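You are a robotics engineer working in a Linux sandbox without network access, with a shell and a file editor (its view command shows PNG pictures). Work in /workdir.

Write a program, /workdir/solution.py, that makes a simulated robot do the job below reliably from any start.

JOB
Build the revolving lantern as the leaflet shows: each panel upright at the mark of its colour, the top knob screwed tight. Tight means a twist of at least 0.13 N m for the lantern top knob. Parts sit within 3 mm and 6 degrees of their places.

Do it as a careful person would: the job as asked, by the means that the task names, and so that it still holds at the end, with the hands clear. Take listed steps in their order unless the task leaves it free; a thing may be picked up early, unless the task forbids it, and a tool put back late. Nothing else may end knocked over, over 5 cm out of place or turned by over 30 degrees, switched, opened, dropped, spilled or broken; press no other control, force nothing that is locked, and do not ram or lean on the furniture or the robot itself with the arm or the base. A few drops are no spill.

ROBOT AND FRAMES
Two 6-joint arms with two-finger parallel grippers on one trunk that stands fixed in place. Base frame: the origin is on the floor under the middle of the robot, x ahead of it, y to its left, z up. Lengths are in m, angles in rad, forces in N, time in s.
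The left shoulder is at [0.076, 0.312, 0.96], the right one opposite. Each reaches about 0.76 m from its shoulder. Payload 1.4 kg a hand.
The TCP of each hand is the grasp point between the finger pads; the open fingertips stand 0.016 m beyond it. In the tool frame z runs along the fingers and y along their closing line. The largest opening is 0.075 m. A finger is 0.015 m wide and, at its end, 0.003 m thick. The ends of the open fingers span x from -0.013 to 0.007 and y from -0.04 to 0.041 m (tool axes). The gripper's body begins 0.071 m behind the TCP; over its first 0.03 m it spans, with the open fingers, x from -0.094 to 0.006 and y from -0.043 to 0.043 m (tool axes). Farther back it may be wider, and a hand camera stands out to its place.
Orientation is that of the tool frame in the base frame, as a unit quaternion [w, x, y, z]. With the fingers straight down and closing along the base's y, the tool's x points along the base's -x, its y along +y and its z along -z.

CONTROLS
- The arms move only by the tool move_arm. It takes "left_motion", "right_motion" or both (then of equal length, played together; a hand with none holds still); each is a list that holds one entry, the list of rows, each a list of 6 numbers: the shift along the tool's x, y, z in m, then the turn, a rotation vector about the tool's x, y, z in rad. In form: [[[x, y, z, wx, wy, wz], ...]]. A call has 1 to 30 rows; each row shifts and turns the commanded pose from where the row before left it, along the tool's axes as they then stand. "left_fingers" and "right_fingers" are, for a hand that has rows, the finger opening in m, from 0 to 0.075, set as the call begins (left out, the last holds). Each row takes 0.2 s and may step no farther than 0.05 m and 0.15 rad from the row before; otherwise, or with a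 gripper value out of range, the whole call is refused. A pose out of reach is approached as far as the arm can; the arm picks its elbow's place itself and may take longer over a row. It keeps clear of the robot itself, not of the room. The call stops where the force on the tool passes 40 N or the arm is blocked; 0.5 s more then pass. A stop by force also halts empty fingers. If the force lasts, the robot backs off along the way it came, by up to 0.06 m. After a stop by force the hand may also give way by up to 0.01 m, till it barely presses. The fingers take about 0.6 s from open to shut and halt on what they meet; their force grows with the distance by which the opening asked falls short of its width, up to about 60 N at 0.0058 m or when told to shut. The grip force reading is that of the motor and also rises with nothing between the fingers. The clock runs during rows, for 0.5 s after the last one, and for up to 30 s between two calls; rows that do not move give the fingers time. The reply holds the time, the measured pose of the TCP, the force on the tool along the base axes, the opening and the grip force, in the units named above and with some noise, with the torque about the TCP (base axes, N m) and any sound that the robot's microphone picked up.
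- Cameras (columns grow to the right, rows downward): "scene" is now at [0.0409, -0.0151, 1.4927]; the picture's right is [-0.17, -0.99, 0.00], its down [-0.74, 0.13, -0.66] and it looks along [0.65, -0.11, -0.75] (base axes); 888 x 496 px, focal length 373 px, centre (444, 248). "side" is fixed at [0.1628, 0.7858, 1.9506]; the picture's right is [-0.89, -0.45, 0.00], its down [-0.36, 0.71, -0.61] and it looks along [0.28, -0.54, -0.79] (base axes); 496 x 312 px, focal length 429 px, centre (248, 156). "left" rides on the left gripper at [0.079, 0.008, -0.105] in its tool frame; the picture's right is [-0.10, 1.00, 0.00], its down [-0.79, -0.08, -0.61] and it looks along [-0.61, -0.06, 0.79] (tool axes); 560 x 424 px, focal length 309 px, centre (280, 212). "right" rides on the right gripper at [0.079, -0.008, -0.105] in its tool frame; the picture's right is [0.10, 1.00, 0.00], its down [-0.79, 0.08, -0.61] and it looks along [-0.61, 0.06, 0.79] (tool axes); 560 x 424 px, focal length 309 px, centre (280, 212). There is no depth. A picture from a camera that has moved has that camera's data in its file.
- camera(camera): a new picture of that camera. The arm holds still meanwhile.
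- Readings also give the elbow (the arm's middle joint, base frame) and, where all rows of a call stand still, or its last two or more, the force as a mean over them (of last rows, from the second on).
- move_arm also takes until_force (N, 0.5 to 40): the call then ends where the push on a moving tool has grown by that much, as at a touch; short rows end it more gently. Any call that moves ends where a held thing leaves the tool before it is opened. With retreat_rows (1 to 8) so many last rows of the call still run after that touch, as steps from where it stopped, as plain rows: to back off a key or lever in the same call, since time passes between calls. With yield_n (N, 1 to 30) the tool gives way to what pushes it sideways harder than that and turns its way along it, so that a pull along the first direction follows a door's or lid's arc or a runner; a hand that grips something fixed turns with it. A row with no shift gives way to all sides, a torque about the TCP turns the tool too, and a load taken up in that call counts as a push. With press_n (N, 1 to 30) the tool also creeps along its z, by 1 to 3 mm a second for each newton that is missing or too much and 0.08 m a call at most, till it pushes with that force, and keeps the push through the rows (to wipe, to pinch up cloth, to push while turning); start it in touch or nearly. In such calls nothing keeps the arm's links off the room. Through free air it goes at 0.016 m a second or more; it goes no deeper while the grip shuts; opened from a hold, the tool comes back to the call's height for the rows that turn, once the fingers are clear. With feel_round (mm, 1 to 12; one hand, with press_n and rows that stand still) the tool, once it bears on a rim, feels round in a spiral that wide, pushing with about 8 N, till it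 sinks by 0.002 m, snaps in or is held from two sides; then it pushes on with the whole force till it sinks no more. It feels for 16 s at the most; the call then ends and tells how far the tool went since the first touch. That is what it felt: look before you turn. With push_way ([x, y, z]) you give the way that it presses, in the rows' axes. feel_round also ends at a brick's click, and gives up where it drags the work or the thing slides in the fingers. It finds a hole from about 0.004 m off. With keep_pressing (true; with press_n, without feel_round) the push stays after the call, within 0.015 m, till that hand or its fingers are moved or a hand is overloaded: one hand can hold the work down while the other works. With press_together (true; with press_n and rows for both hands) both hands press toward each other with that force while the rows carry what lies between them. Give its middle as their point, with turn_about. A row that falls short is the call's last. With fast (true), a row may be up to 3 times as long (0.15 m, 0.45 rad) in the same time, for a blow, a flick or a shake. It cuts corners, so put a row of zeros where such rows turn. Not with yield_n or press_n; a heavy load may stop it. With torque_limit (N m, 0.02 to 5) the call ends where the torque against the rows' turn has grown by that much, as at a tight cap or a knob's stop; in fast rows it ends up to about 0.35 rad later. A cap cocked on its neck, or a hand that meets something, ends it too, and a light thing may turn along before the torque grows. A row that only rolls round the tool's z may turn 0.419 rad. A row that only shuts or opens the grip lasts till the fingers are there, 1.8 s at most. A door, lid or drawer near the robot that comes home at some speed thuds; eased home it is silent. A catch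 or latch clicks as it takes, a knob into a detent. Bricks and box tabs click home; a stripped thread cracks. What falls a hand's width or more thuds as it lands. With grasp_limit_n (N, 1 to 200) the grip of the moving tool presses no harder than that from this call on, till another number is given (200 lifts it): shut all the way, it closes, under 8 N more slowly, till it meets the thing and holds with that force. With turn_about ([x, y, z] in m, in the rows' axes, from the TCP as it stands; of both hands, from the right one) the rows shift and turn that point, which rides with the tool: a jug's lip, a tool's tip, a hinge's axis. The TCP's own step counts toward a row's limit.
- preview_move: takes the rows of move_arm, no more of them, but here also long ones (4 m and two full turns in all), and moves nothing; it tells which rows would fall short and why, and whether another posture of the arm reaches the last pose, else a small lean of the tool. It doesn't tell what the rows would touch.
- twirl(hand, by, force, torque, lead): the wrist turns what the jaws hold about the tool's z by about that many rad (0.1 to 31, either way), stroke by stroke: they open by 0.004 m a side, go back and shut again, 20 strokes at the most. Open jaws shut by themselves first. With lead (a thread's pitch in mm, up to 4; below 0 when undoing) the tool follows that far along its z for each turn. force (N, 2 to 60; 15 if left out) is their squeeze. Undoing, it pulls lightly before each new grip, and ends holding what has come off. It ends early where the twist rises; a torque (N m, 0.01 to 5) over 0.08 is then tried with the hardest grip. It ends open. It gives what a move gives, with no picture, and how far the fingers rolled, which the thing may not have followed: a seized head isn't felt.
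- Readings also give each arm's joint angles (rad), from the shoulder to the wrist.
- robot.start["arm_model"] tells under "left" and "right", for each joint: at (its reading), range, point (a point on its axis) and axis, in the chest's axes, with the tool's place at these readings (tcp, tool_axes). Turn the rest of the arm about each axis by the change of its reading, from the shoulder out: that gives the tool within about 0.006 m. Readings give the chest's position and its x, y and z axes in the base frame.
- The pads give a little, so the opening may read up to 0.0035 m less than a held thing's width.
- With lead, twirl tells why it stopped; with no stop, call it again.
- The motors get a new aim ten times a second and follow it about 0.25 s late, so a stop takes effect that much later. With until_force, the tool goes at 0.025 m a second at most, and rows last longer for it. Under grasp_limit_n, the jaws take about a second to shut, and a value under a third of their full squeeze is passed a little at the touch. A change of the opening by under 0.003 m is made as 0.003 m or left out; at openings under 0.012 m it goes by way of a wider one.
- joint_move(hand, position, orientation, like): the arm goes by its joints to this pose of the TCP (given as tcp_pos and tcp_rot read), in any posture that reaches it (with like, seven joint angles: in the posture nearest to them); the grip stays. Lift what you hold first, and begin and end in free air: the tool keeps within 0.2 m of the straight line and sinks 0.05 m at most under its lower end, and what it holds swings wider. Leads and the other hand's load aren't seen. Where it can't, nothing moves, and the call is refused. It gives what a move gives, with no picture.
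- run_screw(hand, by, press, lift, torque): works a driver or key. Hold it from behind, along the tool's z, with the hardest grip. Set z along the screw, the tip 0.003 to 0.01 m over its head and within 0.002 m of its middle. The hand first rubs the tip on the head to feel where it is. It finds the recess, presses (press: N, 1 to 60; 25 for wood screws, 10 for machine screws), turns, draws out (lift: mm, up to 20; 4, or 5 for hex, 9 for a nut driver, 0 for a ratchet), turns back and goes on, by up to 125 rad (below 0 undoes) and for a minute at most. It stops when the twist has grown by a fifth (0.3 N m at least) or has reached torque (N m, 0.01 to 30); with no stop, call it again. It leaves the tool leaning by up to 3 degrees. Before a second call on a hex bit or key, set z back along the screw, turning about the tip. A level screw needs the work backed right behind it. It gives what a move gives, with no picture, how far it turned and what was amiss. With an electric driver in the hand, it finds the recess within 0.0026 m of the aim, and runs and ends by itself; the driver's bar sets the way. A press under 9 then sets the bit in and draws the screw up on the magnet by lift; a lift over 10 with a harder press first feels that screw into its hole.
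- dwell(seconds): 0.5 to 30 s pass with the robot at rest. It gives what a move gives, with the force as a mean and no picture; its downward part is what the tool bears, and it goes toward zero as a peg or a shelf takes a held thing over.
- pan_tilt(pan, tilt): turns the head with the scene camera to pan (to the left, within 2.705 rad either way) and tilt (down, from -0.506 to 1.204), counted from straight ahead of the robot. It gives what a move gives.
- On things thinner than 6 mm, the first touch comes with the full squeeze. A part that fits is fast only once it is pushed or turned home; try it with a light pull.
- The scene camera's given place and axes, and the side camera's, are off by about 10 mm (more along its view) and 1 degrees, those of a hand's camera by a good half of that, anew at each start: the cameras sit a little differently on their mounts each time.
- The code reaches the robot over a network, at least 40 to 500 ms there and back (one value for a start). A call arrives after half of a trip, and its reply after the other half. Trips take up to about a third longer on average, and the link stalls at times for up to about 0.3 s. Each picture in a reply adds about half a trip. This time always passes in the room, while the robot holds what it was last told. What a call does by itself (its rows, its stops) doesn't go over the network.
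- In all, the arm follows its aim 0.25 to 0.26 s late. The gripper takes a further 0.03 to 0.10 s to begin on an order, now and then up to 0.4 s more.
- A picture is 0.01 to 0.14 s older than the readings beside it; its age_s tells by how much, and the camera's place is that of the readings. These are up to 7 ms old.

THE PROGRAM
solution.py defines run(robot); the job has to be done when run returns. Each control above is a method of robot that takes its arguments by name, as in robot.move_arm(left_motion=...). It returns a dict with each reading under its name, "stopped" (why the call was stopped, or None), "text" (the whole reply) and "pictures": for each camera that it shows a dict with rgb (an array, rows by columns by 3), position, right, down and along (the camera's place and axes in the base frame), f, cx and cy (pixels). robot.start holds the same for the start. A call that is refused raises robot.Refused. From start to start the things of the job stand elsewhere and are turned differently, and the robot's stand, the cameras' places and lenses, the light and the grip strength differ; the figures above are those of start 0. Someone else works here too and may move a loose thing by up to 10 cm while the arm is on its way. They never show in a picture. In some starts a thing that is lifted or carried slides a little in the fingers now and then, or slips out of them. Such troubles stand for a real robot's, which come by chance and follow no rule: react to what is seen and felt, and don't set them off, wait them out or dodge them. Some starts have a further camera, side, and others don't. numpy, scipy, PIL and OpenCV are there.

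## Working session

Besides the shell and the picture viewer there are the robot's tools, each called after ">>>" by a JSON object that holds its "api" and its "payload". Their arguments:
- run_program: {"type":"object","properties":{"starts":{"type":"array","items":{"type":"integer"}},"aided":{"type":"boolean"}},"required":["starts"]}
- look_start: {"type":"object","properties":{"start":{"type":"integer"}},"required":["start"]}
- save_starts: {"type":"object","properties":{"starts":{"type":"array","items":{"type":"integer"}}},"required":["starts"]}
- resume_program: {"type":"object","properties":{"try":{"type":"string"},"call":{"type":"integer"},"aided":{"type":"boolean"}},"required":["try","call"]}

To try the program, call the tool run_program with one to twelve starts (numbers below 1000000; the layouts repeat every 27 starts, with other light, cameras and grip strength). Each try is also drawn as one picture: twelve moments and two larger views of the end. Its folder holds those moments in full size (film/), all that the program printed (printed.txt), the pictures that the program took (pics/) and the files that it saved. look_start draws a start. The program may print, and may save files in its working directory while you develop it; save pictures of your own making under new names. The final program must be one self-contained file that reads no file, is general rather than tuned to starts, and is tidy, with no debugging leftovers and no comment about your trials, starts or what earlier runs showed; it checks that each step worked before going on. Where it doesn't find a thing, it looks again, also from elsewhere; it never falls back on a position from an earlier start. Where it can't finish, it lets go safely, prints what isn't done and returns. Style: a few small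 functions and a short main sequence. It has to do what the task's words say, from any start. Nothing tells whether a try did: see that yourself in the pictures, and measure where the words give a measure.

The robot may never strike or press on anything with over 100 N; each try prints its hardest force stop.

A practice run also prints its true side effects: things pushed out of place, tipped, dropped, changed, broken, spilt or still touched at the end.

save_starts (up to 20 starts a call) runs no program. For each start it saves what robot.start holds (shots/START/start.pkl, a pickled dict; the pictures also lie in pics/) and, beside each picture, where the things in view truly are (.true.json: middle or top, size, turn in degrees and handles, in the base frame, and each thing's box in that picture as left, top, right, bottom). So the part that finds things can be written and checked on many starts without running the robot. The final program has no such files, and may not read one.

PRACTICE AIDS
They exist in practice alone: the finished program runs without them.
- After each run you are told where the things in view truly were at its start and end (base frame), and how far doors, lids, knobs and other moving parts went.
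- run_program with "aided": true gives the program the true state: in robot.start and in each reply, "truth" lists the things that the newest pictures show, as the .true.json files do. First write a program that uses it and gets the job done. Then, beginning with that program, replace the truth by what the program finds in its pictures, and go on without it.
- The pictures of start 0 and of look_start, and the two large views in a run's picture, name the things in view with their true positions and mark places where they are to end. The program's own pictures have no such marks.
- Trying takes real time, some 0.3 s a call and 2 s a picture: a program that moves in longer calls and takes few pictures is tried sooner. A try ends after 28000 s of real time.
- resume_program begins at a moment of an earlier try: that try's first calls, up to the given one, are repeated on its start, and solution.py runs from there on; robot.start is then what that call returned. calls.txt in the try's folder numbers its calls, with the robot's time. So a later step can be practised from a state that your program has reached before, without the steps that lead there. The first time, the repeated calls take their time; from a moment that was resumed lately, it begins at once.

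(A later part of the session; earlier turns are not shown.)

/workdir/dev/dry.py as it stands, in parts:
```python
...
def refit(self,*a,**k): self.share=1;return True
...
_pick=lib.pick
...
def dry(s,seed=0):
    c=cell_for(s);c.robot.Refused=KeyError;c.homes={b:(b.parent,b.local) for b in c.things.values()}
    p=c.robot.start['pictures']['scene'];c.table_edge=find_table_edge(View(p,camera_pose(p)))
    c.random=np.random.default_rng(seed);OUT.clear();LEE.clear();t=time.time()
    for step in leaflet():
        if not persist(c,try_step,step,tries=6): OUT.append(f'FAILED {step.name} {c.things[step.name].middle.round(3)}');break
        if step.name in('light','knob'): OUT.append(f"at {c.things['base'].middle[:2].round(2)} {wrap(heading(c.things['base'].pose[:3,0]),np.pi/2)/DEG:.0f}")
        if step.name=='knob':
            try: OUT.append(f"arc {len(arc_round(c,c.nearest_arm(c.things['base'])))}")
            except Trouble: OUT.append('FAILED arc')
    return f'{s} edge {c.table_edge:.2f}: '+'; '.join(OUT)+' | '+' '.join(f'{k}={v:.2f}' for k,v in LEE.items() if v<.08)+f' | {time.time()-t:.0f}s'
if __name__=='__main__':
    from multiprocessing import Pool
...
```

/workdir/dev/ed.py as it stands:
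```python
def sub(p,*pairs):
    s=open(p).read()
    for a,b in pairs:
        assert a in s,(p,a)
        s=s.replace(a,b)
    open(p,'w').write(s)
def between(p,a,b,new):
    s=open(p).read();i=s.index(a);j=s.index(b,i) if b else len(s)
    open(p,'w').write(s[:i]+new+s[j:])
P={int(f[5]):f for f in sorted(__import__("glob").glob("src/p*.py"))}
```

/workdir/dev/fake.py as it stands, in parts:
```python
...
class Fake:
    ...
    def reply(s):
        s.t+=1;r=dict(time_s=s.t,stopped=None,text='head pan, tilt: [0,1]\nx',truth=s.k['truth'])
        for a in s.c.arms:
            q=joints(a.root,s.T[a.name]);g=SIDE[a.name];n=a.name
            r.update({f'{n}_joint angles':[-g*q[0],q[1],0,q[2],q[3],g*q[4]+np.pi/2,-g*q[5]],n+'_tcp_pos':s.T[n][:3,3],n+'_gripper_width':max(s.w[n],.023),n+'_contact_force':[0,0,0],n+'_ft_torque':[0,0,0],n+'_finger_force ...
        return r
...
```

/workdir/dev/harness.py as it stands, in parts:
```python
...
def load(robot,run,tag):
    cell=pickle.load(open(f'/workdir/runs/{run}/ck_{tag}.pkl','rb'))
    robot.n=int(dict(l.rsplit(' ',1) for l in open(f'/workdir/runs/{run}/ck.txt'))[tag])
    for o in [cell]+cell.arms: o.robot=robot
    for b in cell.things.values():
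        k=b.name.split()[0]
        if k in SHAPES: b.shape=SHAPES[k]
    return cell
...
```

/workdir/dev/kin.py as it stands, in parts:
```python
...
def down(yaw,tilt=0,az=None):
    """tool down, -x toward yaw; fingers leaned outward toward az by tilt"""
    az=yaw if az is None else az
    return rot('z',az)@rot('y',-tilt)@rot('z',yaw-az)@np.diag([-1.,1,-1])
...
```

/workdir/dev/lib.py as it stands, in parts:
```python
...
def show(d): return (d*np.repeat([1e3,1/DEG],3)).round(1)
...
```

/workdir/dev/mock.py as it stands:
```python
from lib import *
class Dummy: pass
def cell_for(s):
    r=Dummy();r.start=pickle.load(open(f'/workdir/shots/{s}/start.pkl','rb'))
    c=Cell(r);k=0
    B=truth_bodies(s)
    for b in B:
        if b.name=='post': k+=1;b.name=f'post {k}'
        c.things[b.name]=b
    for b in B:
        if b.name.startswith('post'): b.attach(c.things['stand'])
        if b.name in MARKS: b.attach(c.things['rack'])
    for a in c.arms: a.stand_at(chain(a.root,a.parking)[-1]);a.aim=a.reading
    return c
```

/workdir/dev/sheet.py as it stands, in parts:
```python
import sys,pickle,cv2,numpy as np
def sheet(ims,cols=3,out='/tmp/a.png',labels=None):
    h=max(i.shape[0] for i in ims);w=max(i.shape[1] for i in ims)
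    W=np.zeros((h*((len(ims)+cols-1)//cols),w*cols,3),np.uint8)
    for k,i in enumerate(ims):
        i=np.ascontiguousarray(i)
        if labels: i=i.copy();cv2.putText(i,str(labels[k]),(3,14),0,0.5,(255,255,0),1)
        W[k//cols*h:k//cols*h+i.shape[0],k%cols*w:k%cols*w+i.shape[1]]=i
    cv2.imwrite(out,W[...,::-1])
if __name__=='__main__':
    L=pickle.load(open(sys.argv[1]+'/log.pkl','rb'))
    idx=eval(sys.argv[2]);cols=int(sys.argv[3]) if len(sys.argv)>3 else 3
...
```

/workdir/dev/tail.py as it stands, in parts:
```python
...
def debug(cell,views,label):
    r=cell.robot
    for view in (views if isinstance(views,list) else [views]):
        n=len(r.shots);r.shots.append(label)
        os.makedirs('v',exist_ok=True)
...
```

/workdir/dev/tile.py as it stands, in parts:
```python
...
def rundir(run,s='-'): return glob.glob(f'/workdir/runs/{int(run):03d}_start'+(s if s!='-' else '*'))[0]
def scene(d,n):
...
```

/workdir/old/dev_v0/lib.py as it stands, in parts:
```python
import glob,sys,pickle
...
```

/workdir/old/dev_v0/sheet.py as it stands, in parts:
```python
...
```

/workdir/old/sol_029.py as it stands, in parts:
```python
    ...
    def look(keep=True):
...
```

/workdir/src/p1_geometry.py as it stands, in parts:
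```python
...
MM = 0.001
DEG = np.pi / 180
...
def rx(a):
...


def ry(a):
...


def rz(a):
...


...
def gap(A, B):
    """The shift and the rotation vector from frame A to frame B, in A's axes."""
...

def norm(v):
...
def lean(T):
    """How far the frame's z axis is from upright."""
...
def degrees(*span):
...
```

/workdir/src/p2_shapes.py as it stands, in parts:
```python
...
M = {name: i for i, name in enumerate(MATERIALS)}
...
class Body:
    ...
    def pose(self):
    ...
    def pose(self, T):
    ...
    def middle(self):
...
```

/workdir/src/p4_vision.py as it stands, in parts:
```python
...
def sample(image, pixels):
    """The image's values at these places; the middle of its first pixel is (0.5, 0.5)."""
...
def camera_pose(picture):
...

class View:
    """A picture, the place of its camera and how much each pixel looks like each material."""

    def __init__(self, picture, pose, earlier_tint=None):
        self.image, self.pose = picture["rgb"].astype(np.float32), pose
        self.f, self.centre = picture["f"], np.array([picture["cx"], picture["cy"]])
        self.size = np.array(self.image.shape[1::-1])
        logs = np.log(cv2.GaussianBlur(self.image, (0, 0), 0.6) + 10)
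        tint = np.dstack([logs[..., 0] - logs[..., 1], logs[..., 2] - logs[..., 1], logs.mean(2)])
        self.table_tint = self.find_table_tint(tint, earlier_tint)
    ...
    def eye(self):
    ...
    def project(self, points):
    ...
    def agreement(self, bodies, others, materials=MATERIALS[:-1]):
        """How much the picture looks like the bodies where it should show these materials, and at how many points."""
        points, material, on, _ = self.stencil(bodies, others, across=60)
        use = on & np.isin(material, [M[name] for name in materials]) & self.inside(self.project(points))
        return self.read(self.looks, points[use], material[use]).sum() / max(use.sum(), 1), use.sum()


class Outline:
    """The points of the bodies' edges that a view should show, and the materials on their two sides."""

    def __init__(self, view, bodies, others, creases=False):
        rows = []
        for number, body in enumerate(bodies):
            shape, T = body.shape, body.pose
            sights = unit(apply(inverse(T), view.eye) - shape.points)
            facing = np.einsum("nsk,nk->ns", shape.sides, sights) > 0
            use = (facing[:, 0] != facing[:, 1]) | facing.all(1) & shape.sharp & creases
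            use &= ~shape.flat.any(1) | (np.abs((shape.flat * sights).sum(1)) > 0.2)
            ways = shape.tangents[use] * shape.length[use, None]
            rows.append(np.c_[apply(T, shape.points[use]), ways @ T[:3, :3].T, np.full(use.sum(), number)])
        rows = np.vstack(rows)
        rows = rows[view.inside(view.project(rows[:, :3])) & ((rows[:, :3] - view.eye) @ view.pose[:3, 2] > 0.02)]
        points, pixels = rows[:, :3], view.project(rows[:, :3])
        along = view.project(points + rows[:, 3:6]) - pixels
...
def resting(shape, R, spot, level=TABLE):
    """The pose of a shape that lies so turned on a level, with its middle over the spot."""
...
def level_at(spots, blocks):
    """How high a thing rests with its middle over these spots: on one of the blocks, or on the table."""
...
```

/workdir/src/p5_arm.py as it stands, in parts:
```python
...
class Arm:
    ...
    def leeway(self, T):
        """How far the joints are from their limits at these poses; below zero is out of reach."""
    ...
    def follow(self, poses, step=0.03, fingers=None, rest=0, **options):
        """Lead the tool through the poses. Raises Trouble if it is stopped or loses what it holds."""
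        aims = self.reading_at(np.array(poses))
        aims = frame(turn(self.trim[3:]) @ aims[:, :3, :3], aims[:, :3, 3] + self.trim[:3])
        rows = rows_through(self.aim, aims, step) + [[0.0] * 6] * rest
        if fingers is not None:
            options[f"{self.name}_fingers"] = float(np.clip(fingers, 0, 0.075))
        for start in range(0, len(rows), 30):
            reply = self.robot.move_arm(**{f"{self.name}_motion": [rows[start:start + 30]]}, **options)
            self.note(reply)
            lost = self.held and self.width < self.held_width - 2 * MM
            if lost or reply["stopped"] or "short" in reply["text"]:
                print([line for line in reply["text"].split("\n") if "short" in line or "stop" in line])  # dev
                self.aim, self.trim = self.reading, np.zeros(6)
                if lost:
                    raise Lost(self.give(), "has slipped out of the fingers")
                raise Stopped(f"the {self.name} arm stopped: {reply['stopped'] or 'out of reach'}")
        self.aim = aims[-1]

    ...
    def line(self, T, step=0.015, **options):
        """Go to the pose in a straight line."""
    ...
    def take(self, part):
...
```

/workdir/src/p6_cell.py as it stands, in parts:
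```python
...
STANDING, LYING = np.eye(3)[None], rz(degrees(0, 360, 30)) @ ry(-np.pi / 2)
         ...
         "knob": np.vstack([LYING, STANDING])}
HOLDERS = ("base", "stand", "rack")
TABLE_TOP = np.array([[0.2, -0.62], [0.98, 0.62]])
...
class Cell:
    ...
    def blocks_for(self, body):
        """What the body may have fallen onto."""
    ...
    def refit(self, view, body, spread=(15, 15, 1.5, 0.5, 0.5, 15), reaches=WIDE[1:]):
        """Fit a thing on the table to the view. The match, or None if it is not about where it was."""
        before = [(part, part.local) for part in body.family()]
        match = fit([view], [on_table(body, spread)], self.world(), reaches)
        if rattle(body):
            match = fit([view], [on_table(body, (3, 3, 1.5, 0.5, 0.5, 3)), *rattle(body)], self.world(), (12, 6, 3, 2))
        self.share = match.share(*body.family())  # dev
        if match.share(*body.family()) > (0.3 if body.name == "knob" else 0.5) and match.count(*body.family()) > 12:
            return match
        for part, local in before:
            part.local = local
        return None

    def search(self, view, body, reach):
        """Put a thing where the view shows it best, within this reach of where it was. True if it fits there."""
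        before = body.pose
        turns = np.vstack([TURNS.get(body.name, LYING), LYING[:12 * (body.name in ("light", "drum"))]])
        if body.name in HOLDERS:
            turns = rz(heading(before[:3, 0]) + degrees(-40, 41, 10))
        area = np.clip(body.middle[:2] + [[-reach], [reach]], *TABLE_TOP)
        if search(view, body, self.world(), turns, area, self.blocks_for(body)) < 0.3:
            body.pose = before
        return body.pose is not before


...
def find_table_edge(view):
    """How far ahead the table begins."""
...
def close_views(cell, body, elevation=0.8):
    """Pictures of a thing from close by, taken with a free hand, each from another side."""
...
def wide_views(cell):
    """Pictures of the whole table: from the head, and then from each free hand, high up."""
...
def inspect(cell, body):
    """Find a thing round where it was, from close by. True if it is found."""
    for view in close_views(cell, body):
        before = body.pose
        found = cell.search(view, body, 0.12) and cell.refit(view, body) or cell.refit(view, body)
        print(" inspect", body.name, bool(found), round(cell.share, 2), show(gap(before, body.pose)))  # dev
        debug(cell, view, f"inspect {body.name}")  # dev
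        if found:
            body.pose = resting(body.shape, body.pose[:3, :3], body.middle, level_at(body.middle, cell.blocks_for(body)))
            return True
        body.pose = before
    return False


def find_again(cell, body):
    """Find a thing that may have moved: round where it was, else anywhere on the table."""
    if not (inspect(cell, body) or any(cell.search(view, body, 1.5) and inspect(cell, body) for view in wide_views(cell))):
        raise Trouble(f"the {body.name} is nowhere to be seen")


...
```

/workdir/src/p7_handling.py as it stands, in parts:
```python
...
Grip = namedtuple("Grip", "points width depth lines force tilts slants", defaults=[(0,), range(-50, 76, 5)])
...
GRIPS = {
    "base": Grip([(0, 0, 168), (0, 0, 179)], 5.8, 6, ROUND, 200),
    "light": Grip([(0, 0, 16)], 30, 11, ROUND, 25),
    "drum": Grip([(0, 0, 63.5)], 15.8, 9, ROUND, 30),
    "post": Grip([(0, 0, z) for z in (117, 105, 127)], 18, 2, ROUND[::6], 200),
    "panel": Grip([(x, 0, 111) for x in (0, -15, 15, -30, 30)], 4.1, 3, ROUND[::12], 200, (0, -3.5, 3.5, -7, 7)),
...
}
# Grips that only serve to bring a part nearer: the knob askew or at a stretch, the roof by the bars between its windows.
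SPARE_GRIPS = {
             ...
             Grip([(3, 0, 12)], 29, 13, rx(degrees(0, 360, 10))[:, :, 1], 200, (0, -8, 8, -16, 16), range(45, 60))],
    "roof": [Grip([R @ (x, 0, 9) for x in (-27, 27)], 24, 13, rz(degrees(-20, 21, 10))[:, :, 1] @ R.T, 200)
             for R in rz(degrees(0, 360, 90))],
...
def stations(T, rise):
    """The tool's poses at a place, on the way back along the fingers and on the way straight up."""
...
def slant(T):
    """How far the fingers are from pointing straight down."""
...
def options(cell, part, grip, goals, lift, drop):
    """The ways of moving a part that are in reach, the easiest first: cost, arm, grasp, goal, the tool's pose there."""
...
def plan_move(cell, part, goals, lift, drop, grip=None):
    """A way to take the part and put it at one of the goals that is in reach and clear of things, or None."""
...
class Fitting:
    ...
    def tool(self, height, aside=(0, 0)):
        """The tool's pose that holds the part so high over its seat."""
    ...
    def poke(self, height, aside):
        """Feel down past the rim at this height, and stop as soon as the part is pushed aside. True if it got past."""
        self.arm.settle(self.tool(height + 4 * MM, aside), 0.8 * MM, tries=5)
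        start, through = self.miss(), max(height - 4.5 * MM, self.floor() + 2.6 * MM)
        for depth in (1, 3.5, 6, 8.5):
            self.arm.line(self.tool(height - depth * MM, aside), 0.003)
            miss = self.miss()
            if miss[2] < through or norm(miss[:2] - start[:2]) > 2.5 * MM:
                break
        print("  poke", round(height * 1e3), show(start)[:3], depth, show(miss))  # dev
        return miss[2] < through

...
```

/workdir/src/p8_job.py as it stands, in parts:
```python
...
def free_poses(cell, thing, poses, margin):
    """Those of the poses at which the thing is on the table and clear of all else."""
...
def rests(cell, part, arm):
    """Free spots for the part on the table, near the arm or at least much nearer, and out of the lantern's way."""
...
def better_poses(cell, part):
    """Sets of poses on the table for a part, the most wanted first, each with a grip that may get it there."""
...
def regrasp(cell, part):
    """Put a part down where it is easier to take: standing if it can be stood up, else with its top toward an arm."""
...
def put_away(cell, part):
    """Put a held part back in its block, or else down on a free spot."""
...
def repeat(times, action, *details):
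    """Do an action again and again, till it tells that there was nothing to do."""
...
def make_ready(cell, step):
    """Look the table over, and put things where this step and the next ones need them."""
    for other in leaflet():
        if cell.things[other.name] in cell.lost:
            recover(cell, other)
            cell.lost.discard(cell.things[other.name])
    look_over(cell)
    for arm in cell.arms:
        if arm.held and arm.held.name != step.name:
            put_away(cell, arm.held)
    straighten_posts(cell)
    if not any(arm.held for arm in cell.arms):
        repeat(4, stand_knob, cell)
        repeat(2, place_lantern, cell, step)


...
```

```bash
cd /workdir; awk '/reach roof/,/try_step roof/' runs/035_start102/log.txt | cut -c1-170 | head -90
```

```text
 reach roof left tilt 50 change [ 3.1  1.2  4.   0.3 -0.4 -0.1] 0.8
  grip 0.0218
  sight 0.77 0.69 slid [-1.3 -0.2  2.1  4.  -0.2  2.9] base [0.  5.1 2.4] miss [-12.6   1.1  45.4   1.8   2.    3.6] []
  sight 0.74 0.85 slid [ 0.   0.5 -0.4  0.3  0.1  0.1] base [ 1.  -1.2  0.4] miss [-1.1  0.4 38.7  0.6 -0.3  0.6] []
  poke 35 [-0.1 -0.3 40.1] 6 [ 0.2 -0.1 29.4 -0.1 -0.   0. ]
  sight 0.67 0.82 slid [-0.  -0.   0.1 -0.  -0.1  0. ] base [ 0.  -1.4 -0.4] miss [ 0.6 -0.2 25.5 -0.5 -0.   0. ] []
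  poke 14 [ 0.7 -0.6 24.9] 8.5 [ 0.2 -1.6 24.8 -1.  -0.6 -0.2]
  poke 14 [ 0.9  1.5 17.3] 8.5 [ 1.2  1.1 12.2  0.1 -0.3  0.1]
  sight 0.73 0.86 slid [ 0.1  0.1 -0.1  0.1 -0.4  0.2] base [0.6 0.3 0.4] miss [ 0.3  1.  19.9  0.7  0.2  0.4] []
  poke 14 [ 0.1 -0.1 18.3] 8.5 [ 0.2 -0.3 11.7 -0.3 -0.3 -0. ]
  poke 14 [ 0.2  1.1 17.4] 8.5 [ 0.6  0.  12.3 -0.4 -0.3 -0.1]
  sight 0.71 0.82 slid [ 0.   0.  -0.1  0.1 -0.   0.1] base [0.  0.3 0.5] miss [ 0.1  0.1 20.6 -0.1  0.   0.2] []
  poke 14 [-0.1  0.2 20.8] 8.5 [-0.2 -0.3 11.1 -0.3 -0.3 -0. ]
  poke 14 [-0.1 -0.3 18.1] 8.5 [-0.  -0.2 11.1 -0.1  0.2 -0. ]
  sight 0.71 0.82 slid [ 0.  0. -0.  0. -0.  0.] base [-0.   0.3 -0.7] miss [ 0.1  0.1 20.6 -0.2  0.2 -0. ] []
  poke 14 [-0.4  0.2 20. ] 8.5 [-0.4  0.4 10.3 -0.4 -0.4 -0. ]
  poke 14 [-0.7 -0.8 18.3] 8.5 [-1.6 -1.5 11.4 -0.  -0.1 -0.1]
Trying again: the roof does not go in.
 [base 0.84/418 4] [stand 0.97/64 3] [rack 0.97/53 6] [knob 0.74/14 7]
  sight 0.73 0.85 slid [ 0.1  0.5 -0.3  0.2  0.   0.1] base [ 2.  -0.3  4.8] miss [-5.9  5.8 40.2  1.8  2.3  0.2] []
  sight 0.68 0.86 slid [-0.   0.1 -0.  -0.  -0.  -0. ] base [ 0.3 -0.8 -0.5] miss [-2.9  1.5 34.6  0.8  0.5  0.3] []
  sight 0.74 0.84 slid [-0.2 -0.8  0.6 -0.1 -0.2 -0.1] base [-1.7  2.2  0.7] miss [-1.6 -1.8 45.   0.4 -0.  -0.4] []
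  sight 0.71 0.86 slid [ 0.2  0.8 -0.5  0.2  0.2  0. ] base [ 0.8  0.4 -1.2] miss [-0.2 -0.8 41.9  0.3  0.1 -0.2] []
  poke 35 [-0.2  0.2 38.3] 8.5 [-1.  -0.6 30.1 -0.  -0.2 -0.2]
  sight 0.71 0.87 slid [ 0.  -0.1 -0.1 -0.   0.   0.1] base [ 1.  -2.7 -0.3] miss [ 0.6  0.6 25.3 -0.8 -0.3 -0.1] []
  poke 14 [ 0.5 -1.6 25.2] 8.5 [ 0.8 -3.5 26.1 -1.6 -0.7 -0.3]
  poke 14 [ 0.6 -1.  24.9] 8.5 [ 1.1 -2.8 25.1 -1.2 -0.7 -0.4]
  sight 0.82 0.87 slid [-0.1 -0.6  0.4  0.  -0.2  0.1] base [-1.5  2.5  0.8] miss [-1.3  1.7  9.6  1.7  0.4  0.6] []
  sight 0.74 0.85 slid [ 0.1  0.5 -0.3  0.2  0.1  0. ] base [ 0.5  0.6 -0.2] miss [-1.2  1.5 21.  -0.   0.3 -0.2] []
  poke 14 [-1.5 -1.2 18. ] 8.5 [-0.2  0.2 11.4 -0.   0.1  0.2]
  poke 14 [ 0.1  0.6 17.1] 8.5 [-0.3  0.  11.7  0.   0.   0.1]
  sight 0.73 0.84 slid [ 0.1  0.4 -0.3  0.1  0.   0.1] base [1.2 0.4 0.2] miss [-0.3 -0.2 19.1  0.4  0.4 -0.1] []
  poke 14 [-1.1  0.  18.4] 8.5 [-0.8 -0.5 12.3 -0.3 -0.1 -0. ]
  poke 14 [ 0.2  0.4 18.8] 8.5 [-0.3 -0.  11.  -0.2  0.4 -0.1]
  sight 0.76 0.84 slid [ 0.  -0.1  0.  -0.1 -0.  -0. ] base [-0.4  0.2 -0.2] miss [-0.4 -0.3 18.9 -0.1  0.7  0. ] []
  poke 14 [-0.2  0.5 17.6] 8.5 [-0.3  0.5  9.  -0.3  0.1  0.1]
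  wiggled 1 [-1.   0.   1.3 -0.2  0.5 -0.1]
  down [-1.   0.   1.3 -0.2  0.5 -0.1]
  sight 0.95 0.95 slid [-0.4 -0.5  0.2  0.   0.   0.3] base [-1.3 -0.7 -0.6] miss [ 0.5 -0.4  0.8 -0.   0.  -0.3] []
  TRUE base [0.428, -0.163, 0.83] -95.0 0 [  0. 180.]
  TRUE roof [1. 1.] 89.0 0 [144. 168.]
== try_step roof ok: call 877, view 211, 1522 s, cpu 277
```

```bash
cd /workdir; for s in 103 59; do grep -v "^  sight\|^  poke\|^ \[\|^  down\|^ worst\|TRUE base\|^  grip\|^ inspect\|^ reach\|^  twist\|TRUE knob" runs/035_start$s/log.txt | cut -c1-130 | awk '!/^  knob|^  stroke/ || (++n%8==0)'; grep "^  twist\|^  knob" runs/035_start$s/log.txt | tail -32 | awk '{printf "%s ", ($1=="twist")? $3 : "\nK" $3}'; echo; grep "TRUE knob" runs/035_start$s/log.txt | tail -6;  done
```

```text
== raise_arms  ok: call 3, view 0, 7 s, cpu 4
calibration [(array([ 0.7,  0.2,  0.1,  1.8, -1.2,  0.6]), array([ 9.,  2., -1.])), (array([-0.6, -0.1,  0.4, -2.2,  0.8, -1.9]), 
head [10.6 -6.5 -2.9  0.5  0.2 -0.3]
head [19.2 -8.   7.7 -0.5 -1.3  0.3]
== survey  ok: call 50, view 19, 149 s, cpu 32
regrasp knob right 5 5 lean 90 [ 0.44 -0.38] False
regrasp knob right 35 35 lean 20 [ 0.42 -0.47] False
shift [ -45.4 -105.5    0.     0.     0.    -2.3] 0.01
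  TRUE light [ -0. -25.] -84.0 0 [18. 49.]
== try_step light ok: call 142, view 40, 328 s, cpu 63
  TRUE drum [0. 1.] 131.0 0 [ 62. 130.]
== try_step drum ok: call 209, view 55, 425 s, cpu 72
  along [[0.873, 0.001], [0.87, 0.001], [0.871, 0.001]] 494
== try_step post 1 ok: call 244, view 67, 484 s, cpu 81
  along [[0.813, 0.0], [0.756, 0.001], [0.687, 0.0]] 426
== try_step post 2 ok: call 283, view 77, 562 s, cpu 101
  along [[0.59, 0.001], [0.526, -0.001], [0.526, -0.001]] 275
== try_step post 3 ok: call 317, view 87, 619 s, cpu 110
  along [[0.611, 0.0], [0.796, -0.0], [0.482, 0.022]] 120
  TRUE post [ 55. -56.] 0.0 0 [ 10. 158.]
  TRUE post [-56. -56.] -92.0 0 [ 10. 158.]
  TRUE post [-56.  57.] 0.0 0 [ 10. 158.]
  TRUE post [56. 56.] 0.0 0 [ 10. 158.]
== try_step post 4 ok: call 445, view 123, 863 s, cpu 185
shift [194.1  -0.9   0.5  -0.5   0.3  82.2] 0.01
  along [[0.29, -0.001], [0.194, 0.001], [0.214, 0.011]] 470
  TRUE green [ 1. 57.] 0.0 0 [ 24. 143.]
== try_step green ok: call 522, view 141, 1002 s, cpu 209
  along [[0.778, 0.0], [0.771, 0.0], [0.385, 0.012]] 203
  TRUE yellow [57.  1.] -90.0 0 [ 24. 143.]
== try_step yellow ok: call 579, view 157, 1096 s, cpu 228
  along [[0.976, 0.001], [0.979, 0.0], [0.351, 0.021]] 247
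  TRUE blue [-55.   1.] 90.0 0 [ 24. 143.]
== try_step blue ok: call 637, view 171, 1208 s, cpu 262
  along [[0.982, -0.0], [0.982, 0.0], [0.196, 0.023]] 50
  TRUE red [  1. -55.] 0.0 0 [ 24. 143.]
== try_step red ok: call 690, view 185, 1295 s, cpu 278
  TRUE roof [1. 0.] -90.0 0 [144. 168.]
== try_step roof ok: call 740, view 196, 1384 s, cpu 298
== try_step knob ok: call 777, view 209, 1464 s, cpu 325
  stroke 7 0.08 [  0.   -0.3 187.2]
  knob 0.84 174.5 [ 0.4317 -0.0694] -2.6
  knob 0.75 173.0 [ 0.4325 -0.0695] -2.9
  stroke 7 0.09 [  0.2  -0.5 189.8]
  knob 0.82 173.7 [ 0.4315 -0.0698] -2.8
  knob 0.76 173.3 [ 0.4325 -0.0697] -3.1
  stroke 7 0.03 [ -0.6  -0.7 188.7]
  knob 0.85 172.7 [ 0.4314 -0.0698] -3.0
  knob 0.74 172.3 [ 0.4319 -0.07  ] -3.3
  stroke 7 0.06 [ -0.1   0.1 188.6]
  knob 0.84 171.6 [ 0.4312 -0.0705] -3.2
  knob 0.75 171.4 [ 0.4311 -0.0703] -3.4
  stroke 7 0.08 [  0.2  -0.2 187.9]
  knob 0.85 170.4 [ 0.4309 -0.0692] -3.0
  knob 0.76 170.5 [ 0.4318 -0.0704] -3.4
  stroke 7 0.11 [  0.3  -1.5 186. ]
  knob 0.83 169.6 [ 0.4314 -0.0705] -3.5
  knob 0.83 169.3 [ 0.4314 -0.0692] -3.4
['stopped in row 4 (right hand): the torque grew by the amount asked; the commanded pose is now the measured one']
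  knob 0.82 169.1 [ 0.4314 -0.0714] -3.8
== tighten knob ok: call 1203, view 315, 2149 s, cpu 413
== stand_clear  ok: call 1204, view 315, 2156 s, cpu 413
The lantern is built and its knob is tight.

K169.2 
K169.0 
K169.2 0.09 0.19 0.23 0.19 0.22 0.22 0.27 0.33 0.25 0.25 0.26 0.29 0.31 0.31 0.25 0.32 0.38 0.34 0.36 0.36 
K169.2 
K169.1 0.21 0.3 0.38 0.35 0.37 0.45 
K169.0 
  TRUE knob [0. 0.] -16.0 0 [168. 201.]
  TRUE knob [0. 0.] -16.0 0 [168. 201.]
  TRUE knob [0. 0.] -35.0 0 [168. 201.]
  TRUE knob [0. 0.] -35.0 0 [168. 201.]
  TRUE knob [0. 0.] -40.0 0 [168. 201.]
  TRUE knob [0. 0.] -40.0 0 [168. 201.]
== raise_arms  ok: call 3, view 0, 8 s, cpu 4
calibration [(array([-0.6,  0.1, -0. , -0.5,  3.1,  0.6]), array([-2., -2., -0.])), (array([ 0.6, -0. ,  0.1,  1.3, -2.4, -1. ]), 
head [ 1.7 -3.2 -7.3  0.6 -0.4  0.3]
head [ 14.9 -19.3  -2.1  -1.2  -0.9   0.2]
== survey  ok: call 46, view 18, 132 s, cpu 27
regrasp knob right 55 55 lean 90 [ 0.43 -0.51] True
regrasp knob right 35 35 lean 20 [ 0.42 -0.5 ] False
shift [-75.7 -26.5   0.    0.    0.  -32.2] 0.01
  TRUE light [ -1. -27.] 1.0 0 [18. 49.]
== try_step light ok: call 127, view 33, 287 s, cpu 41
shift [  12.2 -121.2    0.    -0.1    0.2  -91.7] 0.01
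  wiggled 39 [ 1.6  1.4 50.7  0.2 -1.1  0.1]
  TRUE drum [0. 0.] -21.0 0 [ 62. 130.]
== try_step drum ok: call 201, view 54, 416 s, cpu 53
  along [[0.655, 0.001], [0.445, 0.012], [0.304, 0.027]] 287
== try_step post 1 ok: call 255, view 68, 503 s, cpu 62
  along [[0.586, 0.0], [0.305, 0.004], [0.144, 0.021]] 70
== try_step post 2 ok: call 296, view 82, 571 s, cpu 73
  along [[0.767, 0.0], [0.596, -0.001], [0.585, -0.001]] 243
== try_step post 3 ok: call 329, view 92, 627 s, cpu 79
  along [[0.977, 0.0], [0.977, 0.003], [0.089, 0.024]] 44
  TRUE post [ 56. -56.] 271.0 0 [ 10. 158.]
  TRUE post [-55. -56.] 270.0 0 [ 10. 158.]
  TRUE post [-55.  56.] 90.0 0 [ 10. 158.]
  TRUE post [56. 56.] 271.0 0 [ 10. 158.]
== try_step post 4 ok: call 376, view 104, 709 s, cpu 95
  along [[0.748, 0.0], [0.247, 0.011], [0.224, 0.02]] 386
  TRUE green [ 1. 56.] 0.0 0 [ 24. 143.]
== try_step green ok: call 442, view 118, 820 s, cpu 109
  along [[0.892, 0.0], [0.892, 0.0], [0.408, 0.02]] 262
  TRUE yellow [57. -0.] 270.0 0 [ 24. 143.]
== try_step yellow ok: call 494, view 132, 922 s, cpu 139
  along [[0.986, 0.0], [0.986, 0.0], [0.378, 0.022]] 177
  TRUE blue [-56.   1.] 270.0 0 [ 24. 143.]
== try_step blue ok: call 549, view 146, 1023 s, cpu 160
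  along [[0.984, 0.0], [0.984, 0.0], [0.25, 0.027]] 59
  TRUE red [  1. -56.] -1.0 0 [ 24. 143.]
== try_step red ok: call 604, view 162, 1120 s, cpu 180
regrasp roof left 50 50 lean 0 [0.45 0.02] True
  TRUE roof [1. 0.] 0.0 0 [144. 168.]
== try_step roof ok: call 665, view 176, 1252 s, cpu 206
== try_step knob ok: call 696, view 185, 1315 s, cpu 225
  stroke 31 0.11 [ -0.6  -0.9 186. ]
  knob 0.85 171.8 [ 0.4346 -0.1637] -93.9
  knob 0.8 168.2 [ 0.4337 -0.165 ] -94.3
  knob 0.88 169.5 [ 0.4348 -0.1637] -94.2
['stopped in row 14 (right hand): the torque grew by the amount asked; the commanded pose is now the measured one']
== tighten knob ok: call 864, view 213, 1690 s, cpu 248
== stand_clear  ok: call 865, view 213, 1697 s, cpu 248
The lantern is built and its knob is tight.
0.06 0.07 0.04 0.08 0.08 0.03 0.05 0.05 0.06 0.03 
K169.6 
K169.5 
K169.0 
K169.0 0.13 0.22 0.22 0.26 0.22 0.25 0.26 0.26 0.25 0.33 0.27 0.33 0.35 0.35 0.34 0.41 0.42 
K169.2 
  TRUE knob [0. 0.] 47.0 0 [168. 201.]
  TRUE knob [0. 0.] 47.0 0 [168. 201.]
  TRUE knob [0. 0.] -48.0 0 [168. 201.]
  TRUE knob [0. 0.] -48.0 0 [168. 201.]
  TRUE knob [0. 0.] -72.0 0 [168. 201.]
  TRUE knob [0. 0.] -72.0 0 [168. 201.]
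```

```bash
cd /workdir/dev; cat > _a.py <<'E'
from tile import *
import lib
d=rundir(35,'102');k,v,c=scene(d,384)
c.table_edge=0.372
print([(n,p) for n,T,p in k['bodies'] if n=='knob'])
knob=c.things['knob'];a=c.arms[1];a.take(knob)
c.homes={b:(None,b.local) for b in c.things.values()}
print(show(gap(np.eye(4),knob.local)),slant(a.pose)/DEG,lean(knob.pose)/DEG,c.things['base'].middle)
print([np.round(s,2) for s in rests(c,knob,a)])
for poses,grip in better_poses(c,knob):
    goals=[T for T in free_poses(c,knob,poses,0.012)]
    o=options(c,knob,grip or GRIPS['knob'],np.array(goals),0.02,0.025)
    p=plan_move(c,knob,np.array(goals),0.02,0.025,grip)
    print(len(poses),len(goals),len(o),bool(p))
    if p: break
E
python3 _a.py; tail -22 ../runs/035_start102/log.txt | cut -c1-170
```

```text
[('knob', 'hand')]
[-7.1  0.  12.1 99.8 81.8 58.4] 64.02337559639008 3.6728480485991946 [ 0.4795 -0.1899  0.83  ]
[array([ 0.42, -0.02]), array([ 0.42, -0.5 ]), array([ 0.45, -0.5 ]), array([ 0.42, -0.46]), array([ 0.45, -0.46]), array([ 0.48, -0.46])]
72 72 15 False
144 144 4 False
72 72 17 False
144 144 4 False
3 3 0 False
36 36 0 False
3 3 0 False
36 36 0 False
3 3 0 False
36 36 0 False
7 7 0 False
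84 84 0 False
7 7 0 False
84 84 0 False
7 7 0 False
84 84 0 False
23 23 0 False
276 276 0 False
23 23 0 False
276 276 0 False
23 23 0 False
276 276 0 False
18 18 0 False
36 36 0 False
18 18 0 False
36 36 0 False
18 18 0 False
36 36 0 False
42 42 0 False
84 84 0 False
42 42 0 False
84 84 0 False
42 42 0 False
84 84 0 False
138 138 0 False
276 276 0 False
138 138 0 False
276 276 0 False
138 138 0 False
276 276 0 False
  sight 0.89 0.62 slid [ 0.3 -0.2  0.  -0.1 -0.8  0.2] base [-7.3  1.8  2.9] miss [-10.7  -5.1   7.    0.7  -1.9   1.2] []
  sight 0.85 0.6 slid [-0.   0.  -0.  -0.2  0.1  0.2] base [-2.7  3.6  4. ] miss [-10.9  -4.9   7.1  -0.1  -2.4  -0.2] []
  sight 0.67 0.66 slid [-0.3  0.1  0.3  0.4 -0.5  0.3] base [ 2.5  3.5 -5.1] miss [10.5  6.4 14.7 -1.3  3.5 -1.4] []
  sight 0.9 0.63 slid [ 0.4 -0.  -0.6  0.1  1.5  0.1] base [ 0.3  0.1 -1.1] miss [ 1.   2.2 16.4 -0.9 -0.1  0.4] []
  poke 6 [-2.   1.3 15.1] 8.5 [-1.4  0.6 15.   2.4  0.4 -0.1]
  poke 6 [-0.8  0.5 15.7] 8.5 [-0.3  0.3 15.2  2.8  0.6 -0.2]
  sight 0.89 0.63 slid [-0.1 -0.   0.1 -0.3 -1.3  0.1] base [ 0.7  0.3 -0.4] miss [ 1.3  1.1 16.7  3.4 -0.9  0.5] []
  sight 0.9 0.69 slid [-0.1 -0.  -0.2 -0.1  1.3  0.1] base [-3.4 -0.7  0.2] miss [ 6.2 -7.6 11.5 -2.3 -0.6 -0.8] []
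  sight 0.89 0.71 slid [-0.  -0.1 -0.1 -0.7  0.1 -1.2] base [-1.9 -2.4  0.5] miss [ 5.5 -7.9 11.5 -0.3 -1.3 -0.8] []
  sight 0.89 0.66 slid [ 0.1 -0.   0.2 -0.3 -2.1 -0.1] base [-1.4 -0.2  3.2] miss [ 5.6 -7.2 11.9  4.1 -1.9 -0.7] []
  poke 6 [ 2.3  1.1 15.8] 1 [ 5.2  0.8 14.1  0.1 -4.8 -0.5]
  poke 6 [ 2.4 -1.5 14.2] 1 [ 5.  -2.1 12.4 -0.3 -5.1 -0.3]
Trying again: the knob does not go in.
  TRUE base [0.482, -0.187, 0.83] -89.0 0 [  0. 180.]
  TRUE knob [-7. -9.] 257.0 173 [190. 227.]
== try_step knob FAILED: call 1584, view 385, 3178 s, cpu 984
Trying again: there is no place to put the knob.
Trying again: there is no place to put the knob.
Trying again: there is no place to put the knob.
Trying again: there is no place to put the knob.
== stand_clear  FAILED: call 1584, view 385, 3178 s, cpu 988
Not done: fitting knob, tightening the knob, getting the hands clear.
```

```bash
cd /workdir; grep -h -B2 "slipped" runs/*/log.txt | cut -c1-260 | head -20; grep -h "^\['\|^\[\"" runs/*/log.txt | sed 's/[0-9.]\+/N/g' | sort | uniq -c | sort -rn | cut -c1-250 | head -20; sed -n 1,30p src/p1_geometry.py
```

```text
Trying again: a post leans.
['stopped in row 12 (left hand): the held thing left the tool; the commanded pose is now the measured one']
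Trying again: the roof has slipped out of the fingers.
      7 ['right hand out of reach, approached as far as the arm can: row N (row N: the arm would meet the other arm; short by N m and N rad)']
      5 ['stopped in row N (right hand): the torque grew by the amount asked; the commanded pose is now the measured one']
      4 ['right hand out of reach, approached as far as the arm can: row N (row N: the arm is stretched; short by N m and N rad)']
      3 ['left hand out of reach, approached as far as the arm can: row N (row N: the arm would meet the other arm; short by N m and N rad)']
      2 ['stopped in row N (left hand): the torque grew by the amount asked; the commanded pose is now the measured one']
      2 ['right hand out of reach, approached as far as the arm can: row N (row N: joint N at its end (N is at the shoulder); short by N m and N rad)']
      1 ['stopped in row N (left hand): the held thing left the tool; the commanded pose is now the measured one']
      1 ["left hand out of reach, approached as far as the arm can: row N (row N: the arm can't take that pose from this posture; short by N m and N rad)"]
import itertools
from collections import namedtuple

import cv2
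import numpy as np
from scipy.optimize import least_squares
from scipy.sparse.csgraph import dijkstra
from scipy.spatial import ConvexHull, cKDTree
from scipy.spatial.transform import Rotation

MM = 0.001
DEG = np.pi / 180
UP = np.array([0.0, 0.0, 1.0])
TABLE = 0.74
SIDE = {"left": 1, "right": -1}


class Trouble(Exception):
    """A step did not work out."""


class Stopped(Trouble):
    """An arm did not get to the end of its move."""


class Lost(Trouble):
    """A part is not where it should be, and has to be looked for."""

    def __init__(self, part, what):
        super().__init__(f"the {part.name} {what}")
```

```bash
cd /workdir; rm -rf old/src_i; cp -r src old/src_i; cat > /tmp/e1.py <<'E'
import sys;sys.path.insert(0,'dev')
from ed import *
sub(P[4],('''class View:
    """A picture, the place''','''def filled(hulls, size):
    """A square mask of the convex hulls of these sets of pixels, and its centre of area."""
    mask = np.zeros((size, size), np.uint8)
    for pixels in hulls:
        cv2.fillConvexPoly(mask, cv2.convexHull((16 * pixels).round().astype(np.int32)), 1, shift=4)
    return mask, np.argwhere(mask.T).mean(0)


class View:
    """A picture, the place'''),
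('''use.sum(), 1), use.sum()

''','''use.sum(), 1), use.sum()

    def overlaps(self, body, turns):
        """Per turn of the body, how well its outline covers the patch that stands out from the table there, 0 to 1."""
        step = norm(body.shape.corners - body.shape.middle).max() * self.f / norm(body.middle - self.eye) / 32
        grid = self.project(body.middle) + np.mgrid[-48:48, -48:48].T * step
        own, table = (sample(self.looks[material], grid) for material in (body.shape.material[0], M["table"]))
        seen = cv2.dilate(np.uint8(own > 0.5), cv2.getStructuringElement(cv2.MORPH_ELLIPSE, (11, 11))) & (table < 0.05)
        scores = np.zeros(len(turns))
        for n, R in enumerate(turns if seen.any() else []):
            hulls = [(self.project(body.middle + (points - body.shape.middle) @ R.T) - grid[0, 0]) / step
                     for _, points in body.shape.solids]
            mask, centre = filled(hulls, 96)
            scale = np.clip(np.sqrt(seen.sum() / mask.sum()), 0.95, 1.1)
            mask, _ = filled([(pixels - centre) * scale + np.argwhere(seen.T).mean(0) for pixels in hulls], 96)
            scores[n] = (mask & seen).sum() / (mask | seen).sum()
        return scores

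'''))
sub(P[6],('''HOLDERS = (''','''# The knob stands, lies on its side, or lies with its point down.
KNOB_RESTS = np.vstack([STANDING, *(rz(degrees(0, 360, 10)) @ ry(-tilt * DEG) for tilt in (88, 114))])
HOLDERS = ('''),
('''(0.3 if body.name == "knob" else 0.5)''','''(0.22 if body.name == "knob" else 0.5)'''),
('''    def search(self, view, body, reach):''','''    def rest(self, body, R):
        """Note that a thing rests so turned where it is, on the table or on a block."""
        body.pose = resting(body.shape, R, body.middle, level_at(body.middle, self.blocks_for(body)))

    def search(self, view, body, reach):'''),
('''            body.pose = resting(body.shape, body.pose[:3, :3], body.middle, level_at(body.middle, cell.blocks_for(body)))
            return True
        body.pose = before
    return False
''','''            cell.rest(body, body.pose[:3, :3])
            return True
        body.pose = before
    return False


def inspect_knob(cell, knob):
    """Likewise for the knob, whose ways of resting look alike from some sides: look till its outline leaves no doubt."""
    votes = np.zeros(len(KNOB_RESTS))
    for view in close_views(cell, knob, 0.6):
        before = knob.pose
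        cell.search(view, knob, 0.12)
        overlaps = view.overlaps(knob, KNOB_RESTS)
        if overlaps.max() < 0.72:
            knob.pose = before
            print(" inspect knob none", overlaps.max().round(2))  # dev
            debug(cell, view, "inspect knob")  # dev
            continue
        votes += overlaps
        R = KNOB_RESTS[votes.argmax()]
        cell.rest(knob, R)
        cell.refit(view, knob, (10, 10, 1.5, 0.5, 0.5, 5))
        cell.rest(knob, knob.pose[:3, :3])
        lead = votes.max() - votes[KNOB_RESTS[:, :, 2] @ R[:, 2] < np.cos(22 * DEG)].max()
        print(" inspect knob", overlaps.max().round(2), "lead", lead.round(3), "lean", round(lean(knob.pose) / DEG), round(cell.share, 2), knob.middle.round(3), [(t["centre"], t["tilt"]) for t in cell.robot.truth or [] if "knob" in t["name"]])  # dev
        debug(cell, view, "inspect knob")  # dev
        if lead > 0.04:
            break
    return votes.any()
'''),
('''    if not (inspect(cell, body) or any(cell.search(view, body, 1.5) and inspect(cell, body) for view in wide_views(cell))):
''','''    look = inspect_knob if body.name == "knob" else inspect
    if not (look(cell, body) or any(cell.search(view, body, 1.5) and look(cell, body) for view in wide_views(cell))):
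'''))
between(P[7],'''# Grips that only serve''','''    "roof": [Grip([R @''','''# Grips that only serve to bring a part nearer: the knob a little askew or end to end, else any way and at a stretch;
# the roof by the bars between its windows.
ASKEW = rx(np.add.outer([0, 180], [-15, 0, 15, 80, 90, 100]).ravel() * DEG)[:, :, 1]
ANY_WAY = np.vstack([rz(degrees(0, 360, 10))[:, :, 1] @ R for R in KNOB_RESTS[1::36]])
SPARE_GRIPS = {
    "knob": [Grip([(0, 0, 15)], 29, 10, ASKEW, 25, (0, -8, 8, -16, 16), range(24, 58, 2)),
             Grip([(1.5, 0, 13)], 29, 12, ANY_WAY, 25, (0, -8, 8, -16, 16), range(45, 60))],
''')
sub(P[5],('''            lost = self.held and self.width < self.held_width - 2 * MM
''','''            lost = self.held and (self.width < self.held_width / 2 or "left the tool" in reply["text"])
'''))
sub(P[7],('''        for depth in (1, 3.5, 6, 8.5):
            self.arm.line(self.tool(height - depth * MM, aside), 0.003)
            miss = self.miss()
            if miss[2] < through or norm(miss[:2] - start[:2]) > 2.5 * MM:
                break
''','''        for depth in (1, 3.5, 6, 8.5, 12):
            self.arm.line(self.tool(height - depth * MM, aside), 0.003)
            miss = self.miss()
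            on_rim = depth > 8 and miss[2] > height - 1.8 * MM
            if miss[2] < through or on_rim or norm(miss[:2] - start[:2]) > 2.5 * MM:
                break
'''))
sub(P[8],('''        if arm.held and arm.held.name != step.name:
            put_away(cell, arm.held)
''','''        if arm.held and arm.held.name != step.name:
            put_away(cell, arm.held)
        elif arm.held and step.name == "knob":
            regrasp(cell, arm.held)
'''))
E
cat dev/ed.py; python3 /tmp/e1.py; grep -n -A8 "^SPARE_GRIPS" src/p7_handling.py
```

```text
def sub(p,*pairs):
    s=open(p).read()
    for a,b in pairs:
        assert a in s,(p,a)
        s=s.replace(a,b)
    open(p,'w').write(s)
def between(p,a,b,new):
    s=open(p).read();i=s.index(a);j=s.index(b,i) if b else len(s)
    open(p,'w').write(s[:i]+new+s[j:])
P={int(f[5]):f for f in sorted(__import__("glob").glob("src/p*.py"))}
21:SPARE_GRIPS = {
22-    "knob": [Grip([(0, 0, 15)], 29, 10, ASKEW, 25, (0, -8, 8, -16, 16), range(24, 58, 2)),
23-             Grip([(1.5, 0, 13)], 29, 12, ANY_WAY, 25, (0, -8, 8, -16, 16), range(45, 60))],
24-    "roof": [Grip([R @ (x, 0, 9) for x in (-27, 27)], 24, 13, rz(degrees(-20, 21, 10))[:, :, 1] @ R.T, 200)
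25-             for R in rz(degrees(0, 360, 90))],
26-}
27-Plan = namedtuple("Plan", "arm part grip grasp goal lift drop")
28-
29-
```

```bash
cd /workdir/dev; cat > _k4.py <<'E'
from tile import *
S=pickle.load(open('/tmp/knobviews.pkl','rb'))
res=[];ims=[];t0=time.time()
for i,(d,n,lab,t) in enumerate(S):
    if lab!='inspect': continue
    k,v,c=scene(d,n);knob=c.things['knob']
    knob.pose=resting(knob.shape,np.eye(3),knob.middle+[0.01,-0.015,0])
    c.search(v,knob,0.12);o=v.overlaps(knob,KNOB_RESTS);R=KNOB_RESTS[o.argmax()]
    c.rest(knob,R);m=c.refit(v,knob,(10,10,1.5,.5,.5,5));c.rest(knob,knob.pose[:3,:3])
    lead=o.max()-o[KNOB_RESTS[:,:,2]@R[:,2]<np.cos(22*DEG)].max()
    ok=abs(lean(knob.pose)/DEG-t['tilt'])<8
    res.append((o.max(),lead,ok,c.share,norm((knob.middle-t['centre'])[:2])*1e3))
    if not ok or o.max()<0.88 or not m: print(i,d[-12:],n,np.round(res[-1],3),t['tilt'],round(lean(knob.pose)/DEG))
r=np.array(res);print(len(r),np.percentile(r,[0,5,25,50,95,100],axis=0),time.time()-t0)
E
python3 _k4.py
cat > _g.py <<'E'
import dry,lib
from mock import *
def one(s):
    c=cell_for(s);c.robot.Refused=KeyError;c.homes={b:(b.parent,b.local) for b in c.things.values()}
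    p=c.robot.start['pictures']['scene'];c.table_edge=find_table_edge(View(p,camera_pose(p)));out=[];t=time.time()
    def pick(c,plan):
        T=plan.part.pose@plan.grasp
        out.append(f"{plan.arm.name[0]} d{plan.grip.depth} sk{np.arcsin(abs(plan.grasp[2,1]))/DEG:.0f} sl{slant(T)/DEG:.0f} t{T[2,1]/DEG:.0f} l{plan.arm.leeway(stations(T,0.02)).min():.2f}/{plan.arm.leeway(stations(plan.goal@plan.grasp,0.02)).min():.2f}")
        dry._pick(c,plan)
    lib.pick=pick
    try: repeat(4,stand_knob,c)
    except Trouble as e: out.append(str(e))
    return f"{s} "+' | '.join(out)+f" -> {lean(c.things['knob'].pose)/DEG:.0f} {time.time()-t:.0f}s"
if __name__=='__main__':
    from multiprocessing import Pool
    with Pool(2) as p:
        for r in p.imap(one,range(27)): print(r,flush=True)
E
time OMP_NUM_THREADS=1 python3 _g.py
```

```text
131 /034_start63 45 [  0.201   0.      1.      0.066 239.828] 114 114
132 /034_start63 46 [  0.224   0.001   0.      0.013 239.828] 114 88
133 /034_start63 47 [  0.      0.      0.      0.    239.828] 114 0
166 035_start102 25 [0.96  0.004 0.    0.819 3.747] 114 0
110 [[  0.       0.       0.       0.       0.3435]
 [  0.8991   0.0085   1.       0.5443   2.0561]
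 [  0.9295   0.0283   1.       0.639    3.6217]
 [  0.9412   0.044    1.       0.795    5.7   ]
 [  0.9614   0.0817   1.       0.9304  27.9016]
 [  0.9669   0.0949   1.       0.9572 239.8279]] 57.33882927894592
0 r d10 sk0 sl40 t0 l0.45/0.54 -> 0 6s
1 r d10 sk90 sl44 t0 l0.43/0.46 | r d10 sk0 sl40 t-0 l0.50/0.54 -> 0 2s
2 r d10 sk80 sl24 t0 l0.21/0.46 | r d10 sk0 sl40 t0 l0.50/0.54 -> 0 2s
3 r d10 sknan sl24 t0 l0.49/0.63 | r d10 sk0 sl35 t-0 l0.33/0.49 -> 0 4s
4 r d10 sk0 sl20 t0 l0.31/0.39 -> 0 1s
5 l d12 sk20 sl54 t8 l0.04/0.04 | l d10 sk0 sl35 t0 l0.44/0.49 -> 0 2s
6 r d10 sk80 sl44 t0 l0.38/1.03 | l d10 sk0 sl35 t0 l0.19/0.36 -> 0 8s
7 r d10 sk0 sl20 t0 l0.11/0.06 | r d10 sk0 sl35 t0 l0.22/0.61 -> 0 2s
8 r d10 sk0 sl20 t-0 l0.22/0.27 -> 0 2s
9 r d10 sk80 sl32 t0 l0.53/0.78 | r d10 sk0 sl5 t-0 l0.20/0.68 | l d10 sk80 sl42 t0 l0.55/0.53 | l d10 sk0 sl35 t-0 l0.19/0.60 -> 0 17s
10 r d12 sk50 sl45 t0 l0.40/0.29 | r d10 sk0 sl50 t0 l0.55/0.52 -> 0 6s
11 r d10 sk80 sl50 t-0 l0.14/0.07 | r d10 sk0 sl35 t0 l0.33/0.60 -> 0 6s
12 r d10 sk80 sl40 t0 l0.48/0.73 | r d10 sk0 sl40 t0 l0.45/0.54 -> 0 2s
13 r d10 sk90 sl28 t0 l0.13/0.30 | r d10 sk0 sl35 t-0 l0.34/0.49 -> 0 3s
14 r d10 sk0 sl10 t0 l0.46/0.70 | r d10 sk0 sl40 t-0 l0.53/0.59 -> 0 7s
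15 r d10 sk80 sl32 t0 l0.57/0.57 | r d10 sk0 sl35 t0 l0.19/0.63 -> 0 4s
16 r d12 sk80 sl54 t0 l0.18/0.18 | r d10 sk0 sl35 t-0 l0.54/0.52 -> 0 2s
17 r d10 sk0 sl5 t0 l0.31/0.51 | r d10 sk0 sl35 t-0 l0.26/0.65 -> 0 2s
18 l d12 sk49 sl47 t8 l0.09/0.18 | l d10 sk0 sl45 t0 l0.50/0.69 -> 0 6s
19 r d10 sk0 sl40 t-0 l0.50/0.65 -> 0 5s
20 r d10 sk0 sl0 t0 l0.14/0.67 | r d10 sk0 sl35 t-0 l0.22/0.24 -> 0 2s
21 r d10 sk80 sl44 t0 l0.12/0.19 | r d10 sk0 sl35 t-0 l0.44/0.49 -> 0 2s
22 r d10 sk0 sl5 t-0 l0.40/0.41 | r d10 sk0 sl35 t-0 l0.34/0.49 -> 0 5s
23 r d10 sk90 sl40 t-0 l0.50/0.49 | r d10 sk0 sl5 t-0 l0.59/0.59 | r d10 sk0 sl40 t0 l0.45/0.65 -> 0 3s
24 l d10 sk0 sl50 t0 l0.85/0.74 -> 0 8s
25 r d10 sk90 sl46 t0 l0.41/0.42 | r d10 sk0 sl40 t-0 l0.45/0.54 -> 0 2s
26 r d10 sk80 sl40 t0 l0.50/0.58 | r d10 sk0 sl35 t0 l0.22/0.49 -> 0 3s/workdir/dev/_g.py:8: RuntimeWarning: invalid value encountered in arcsin
  out.append(f"{plan.arm.name[0]} d{plan.grip.depth} sk{np.arcsin(abs(plan.grasp[2,1]))/DEG:.0f} sl{slant(T)/DEG:.0f} t{T[2,1]/DEG:.0f} l{plan.arm.leeway(stations(T,0.02)).min():.2f}/{plan.arm.leeway(stations(plan.goal@plan.grasp,0.02)).min():.2f}")

real	1m5.342s
user	2m1.263s
sys	0m2.165s
```

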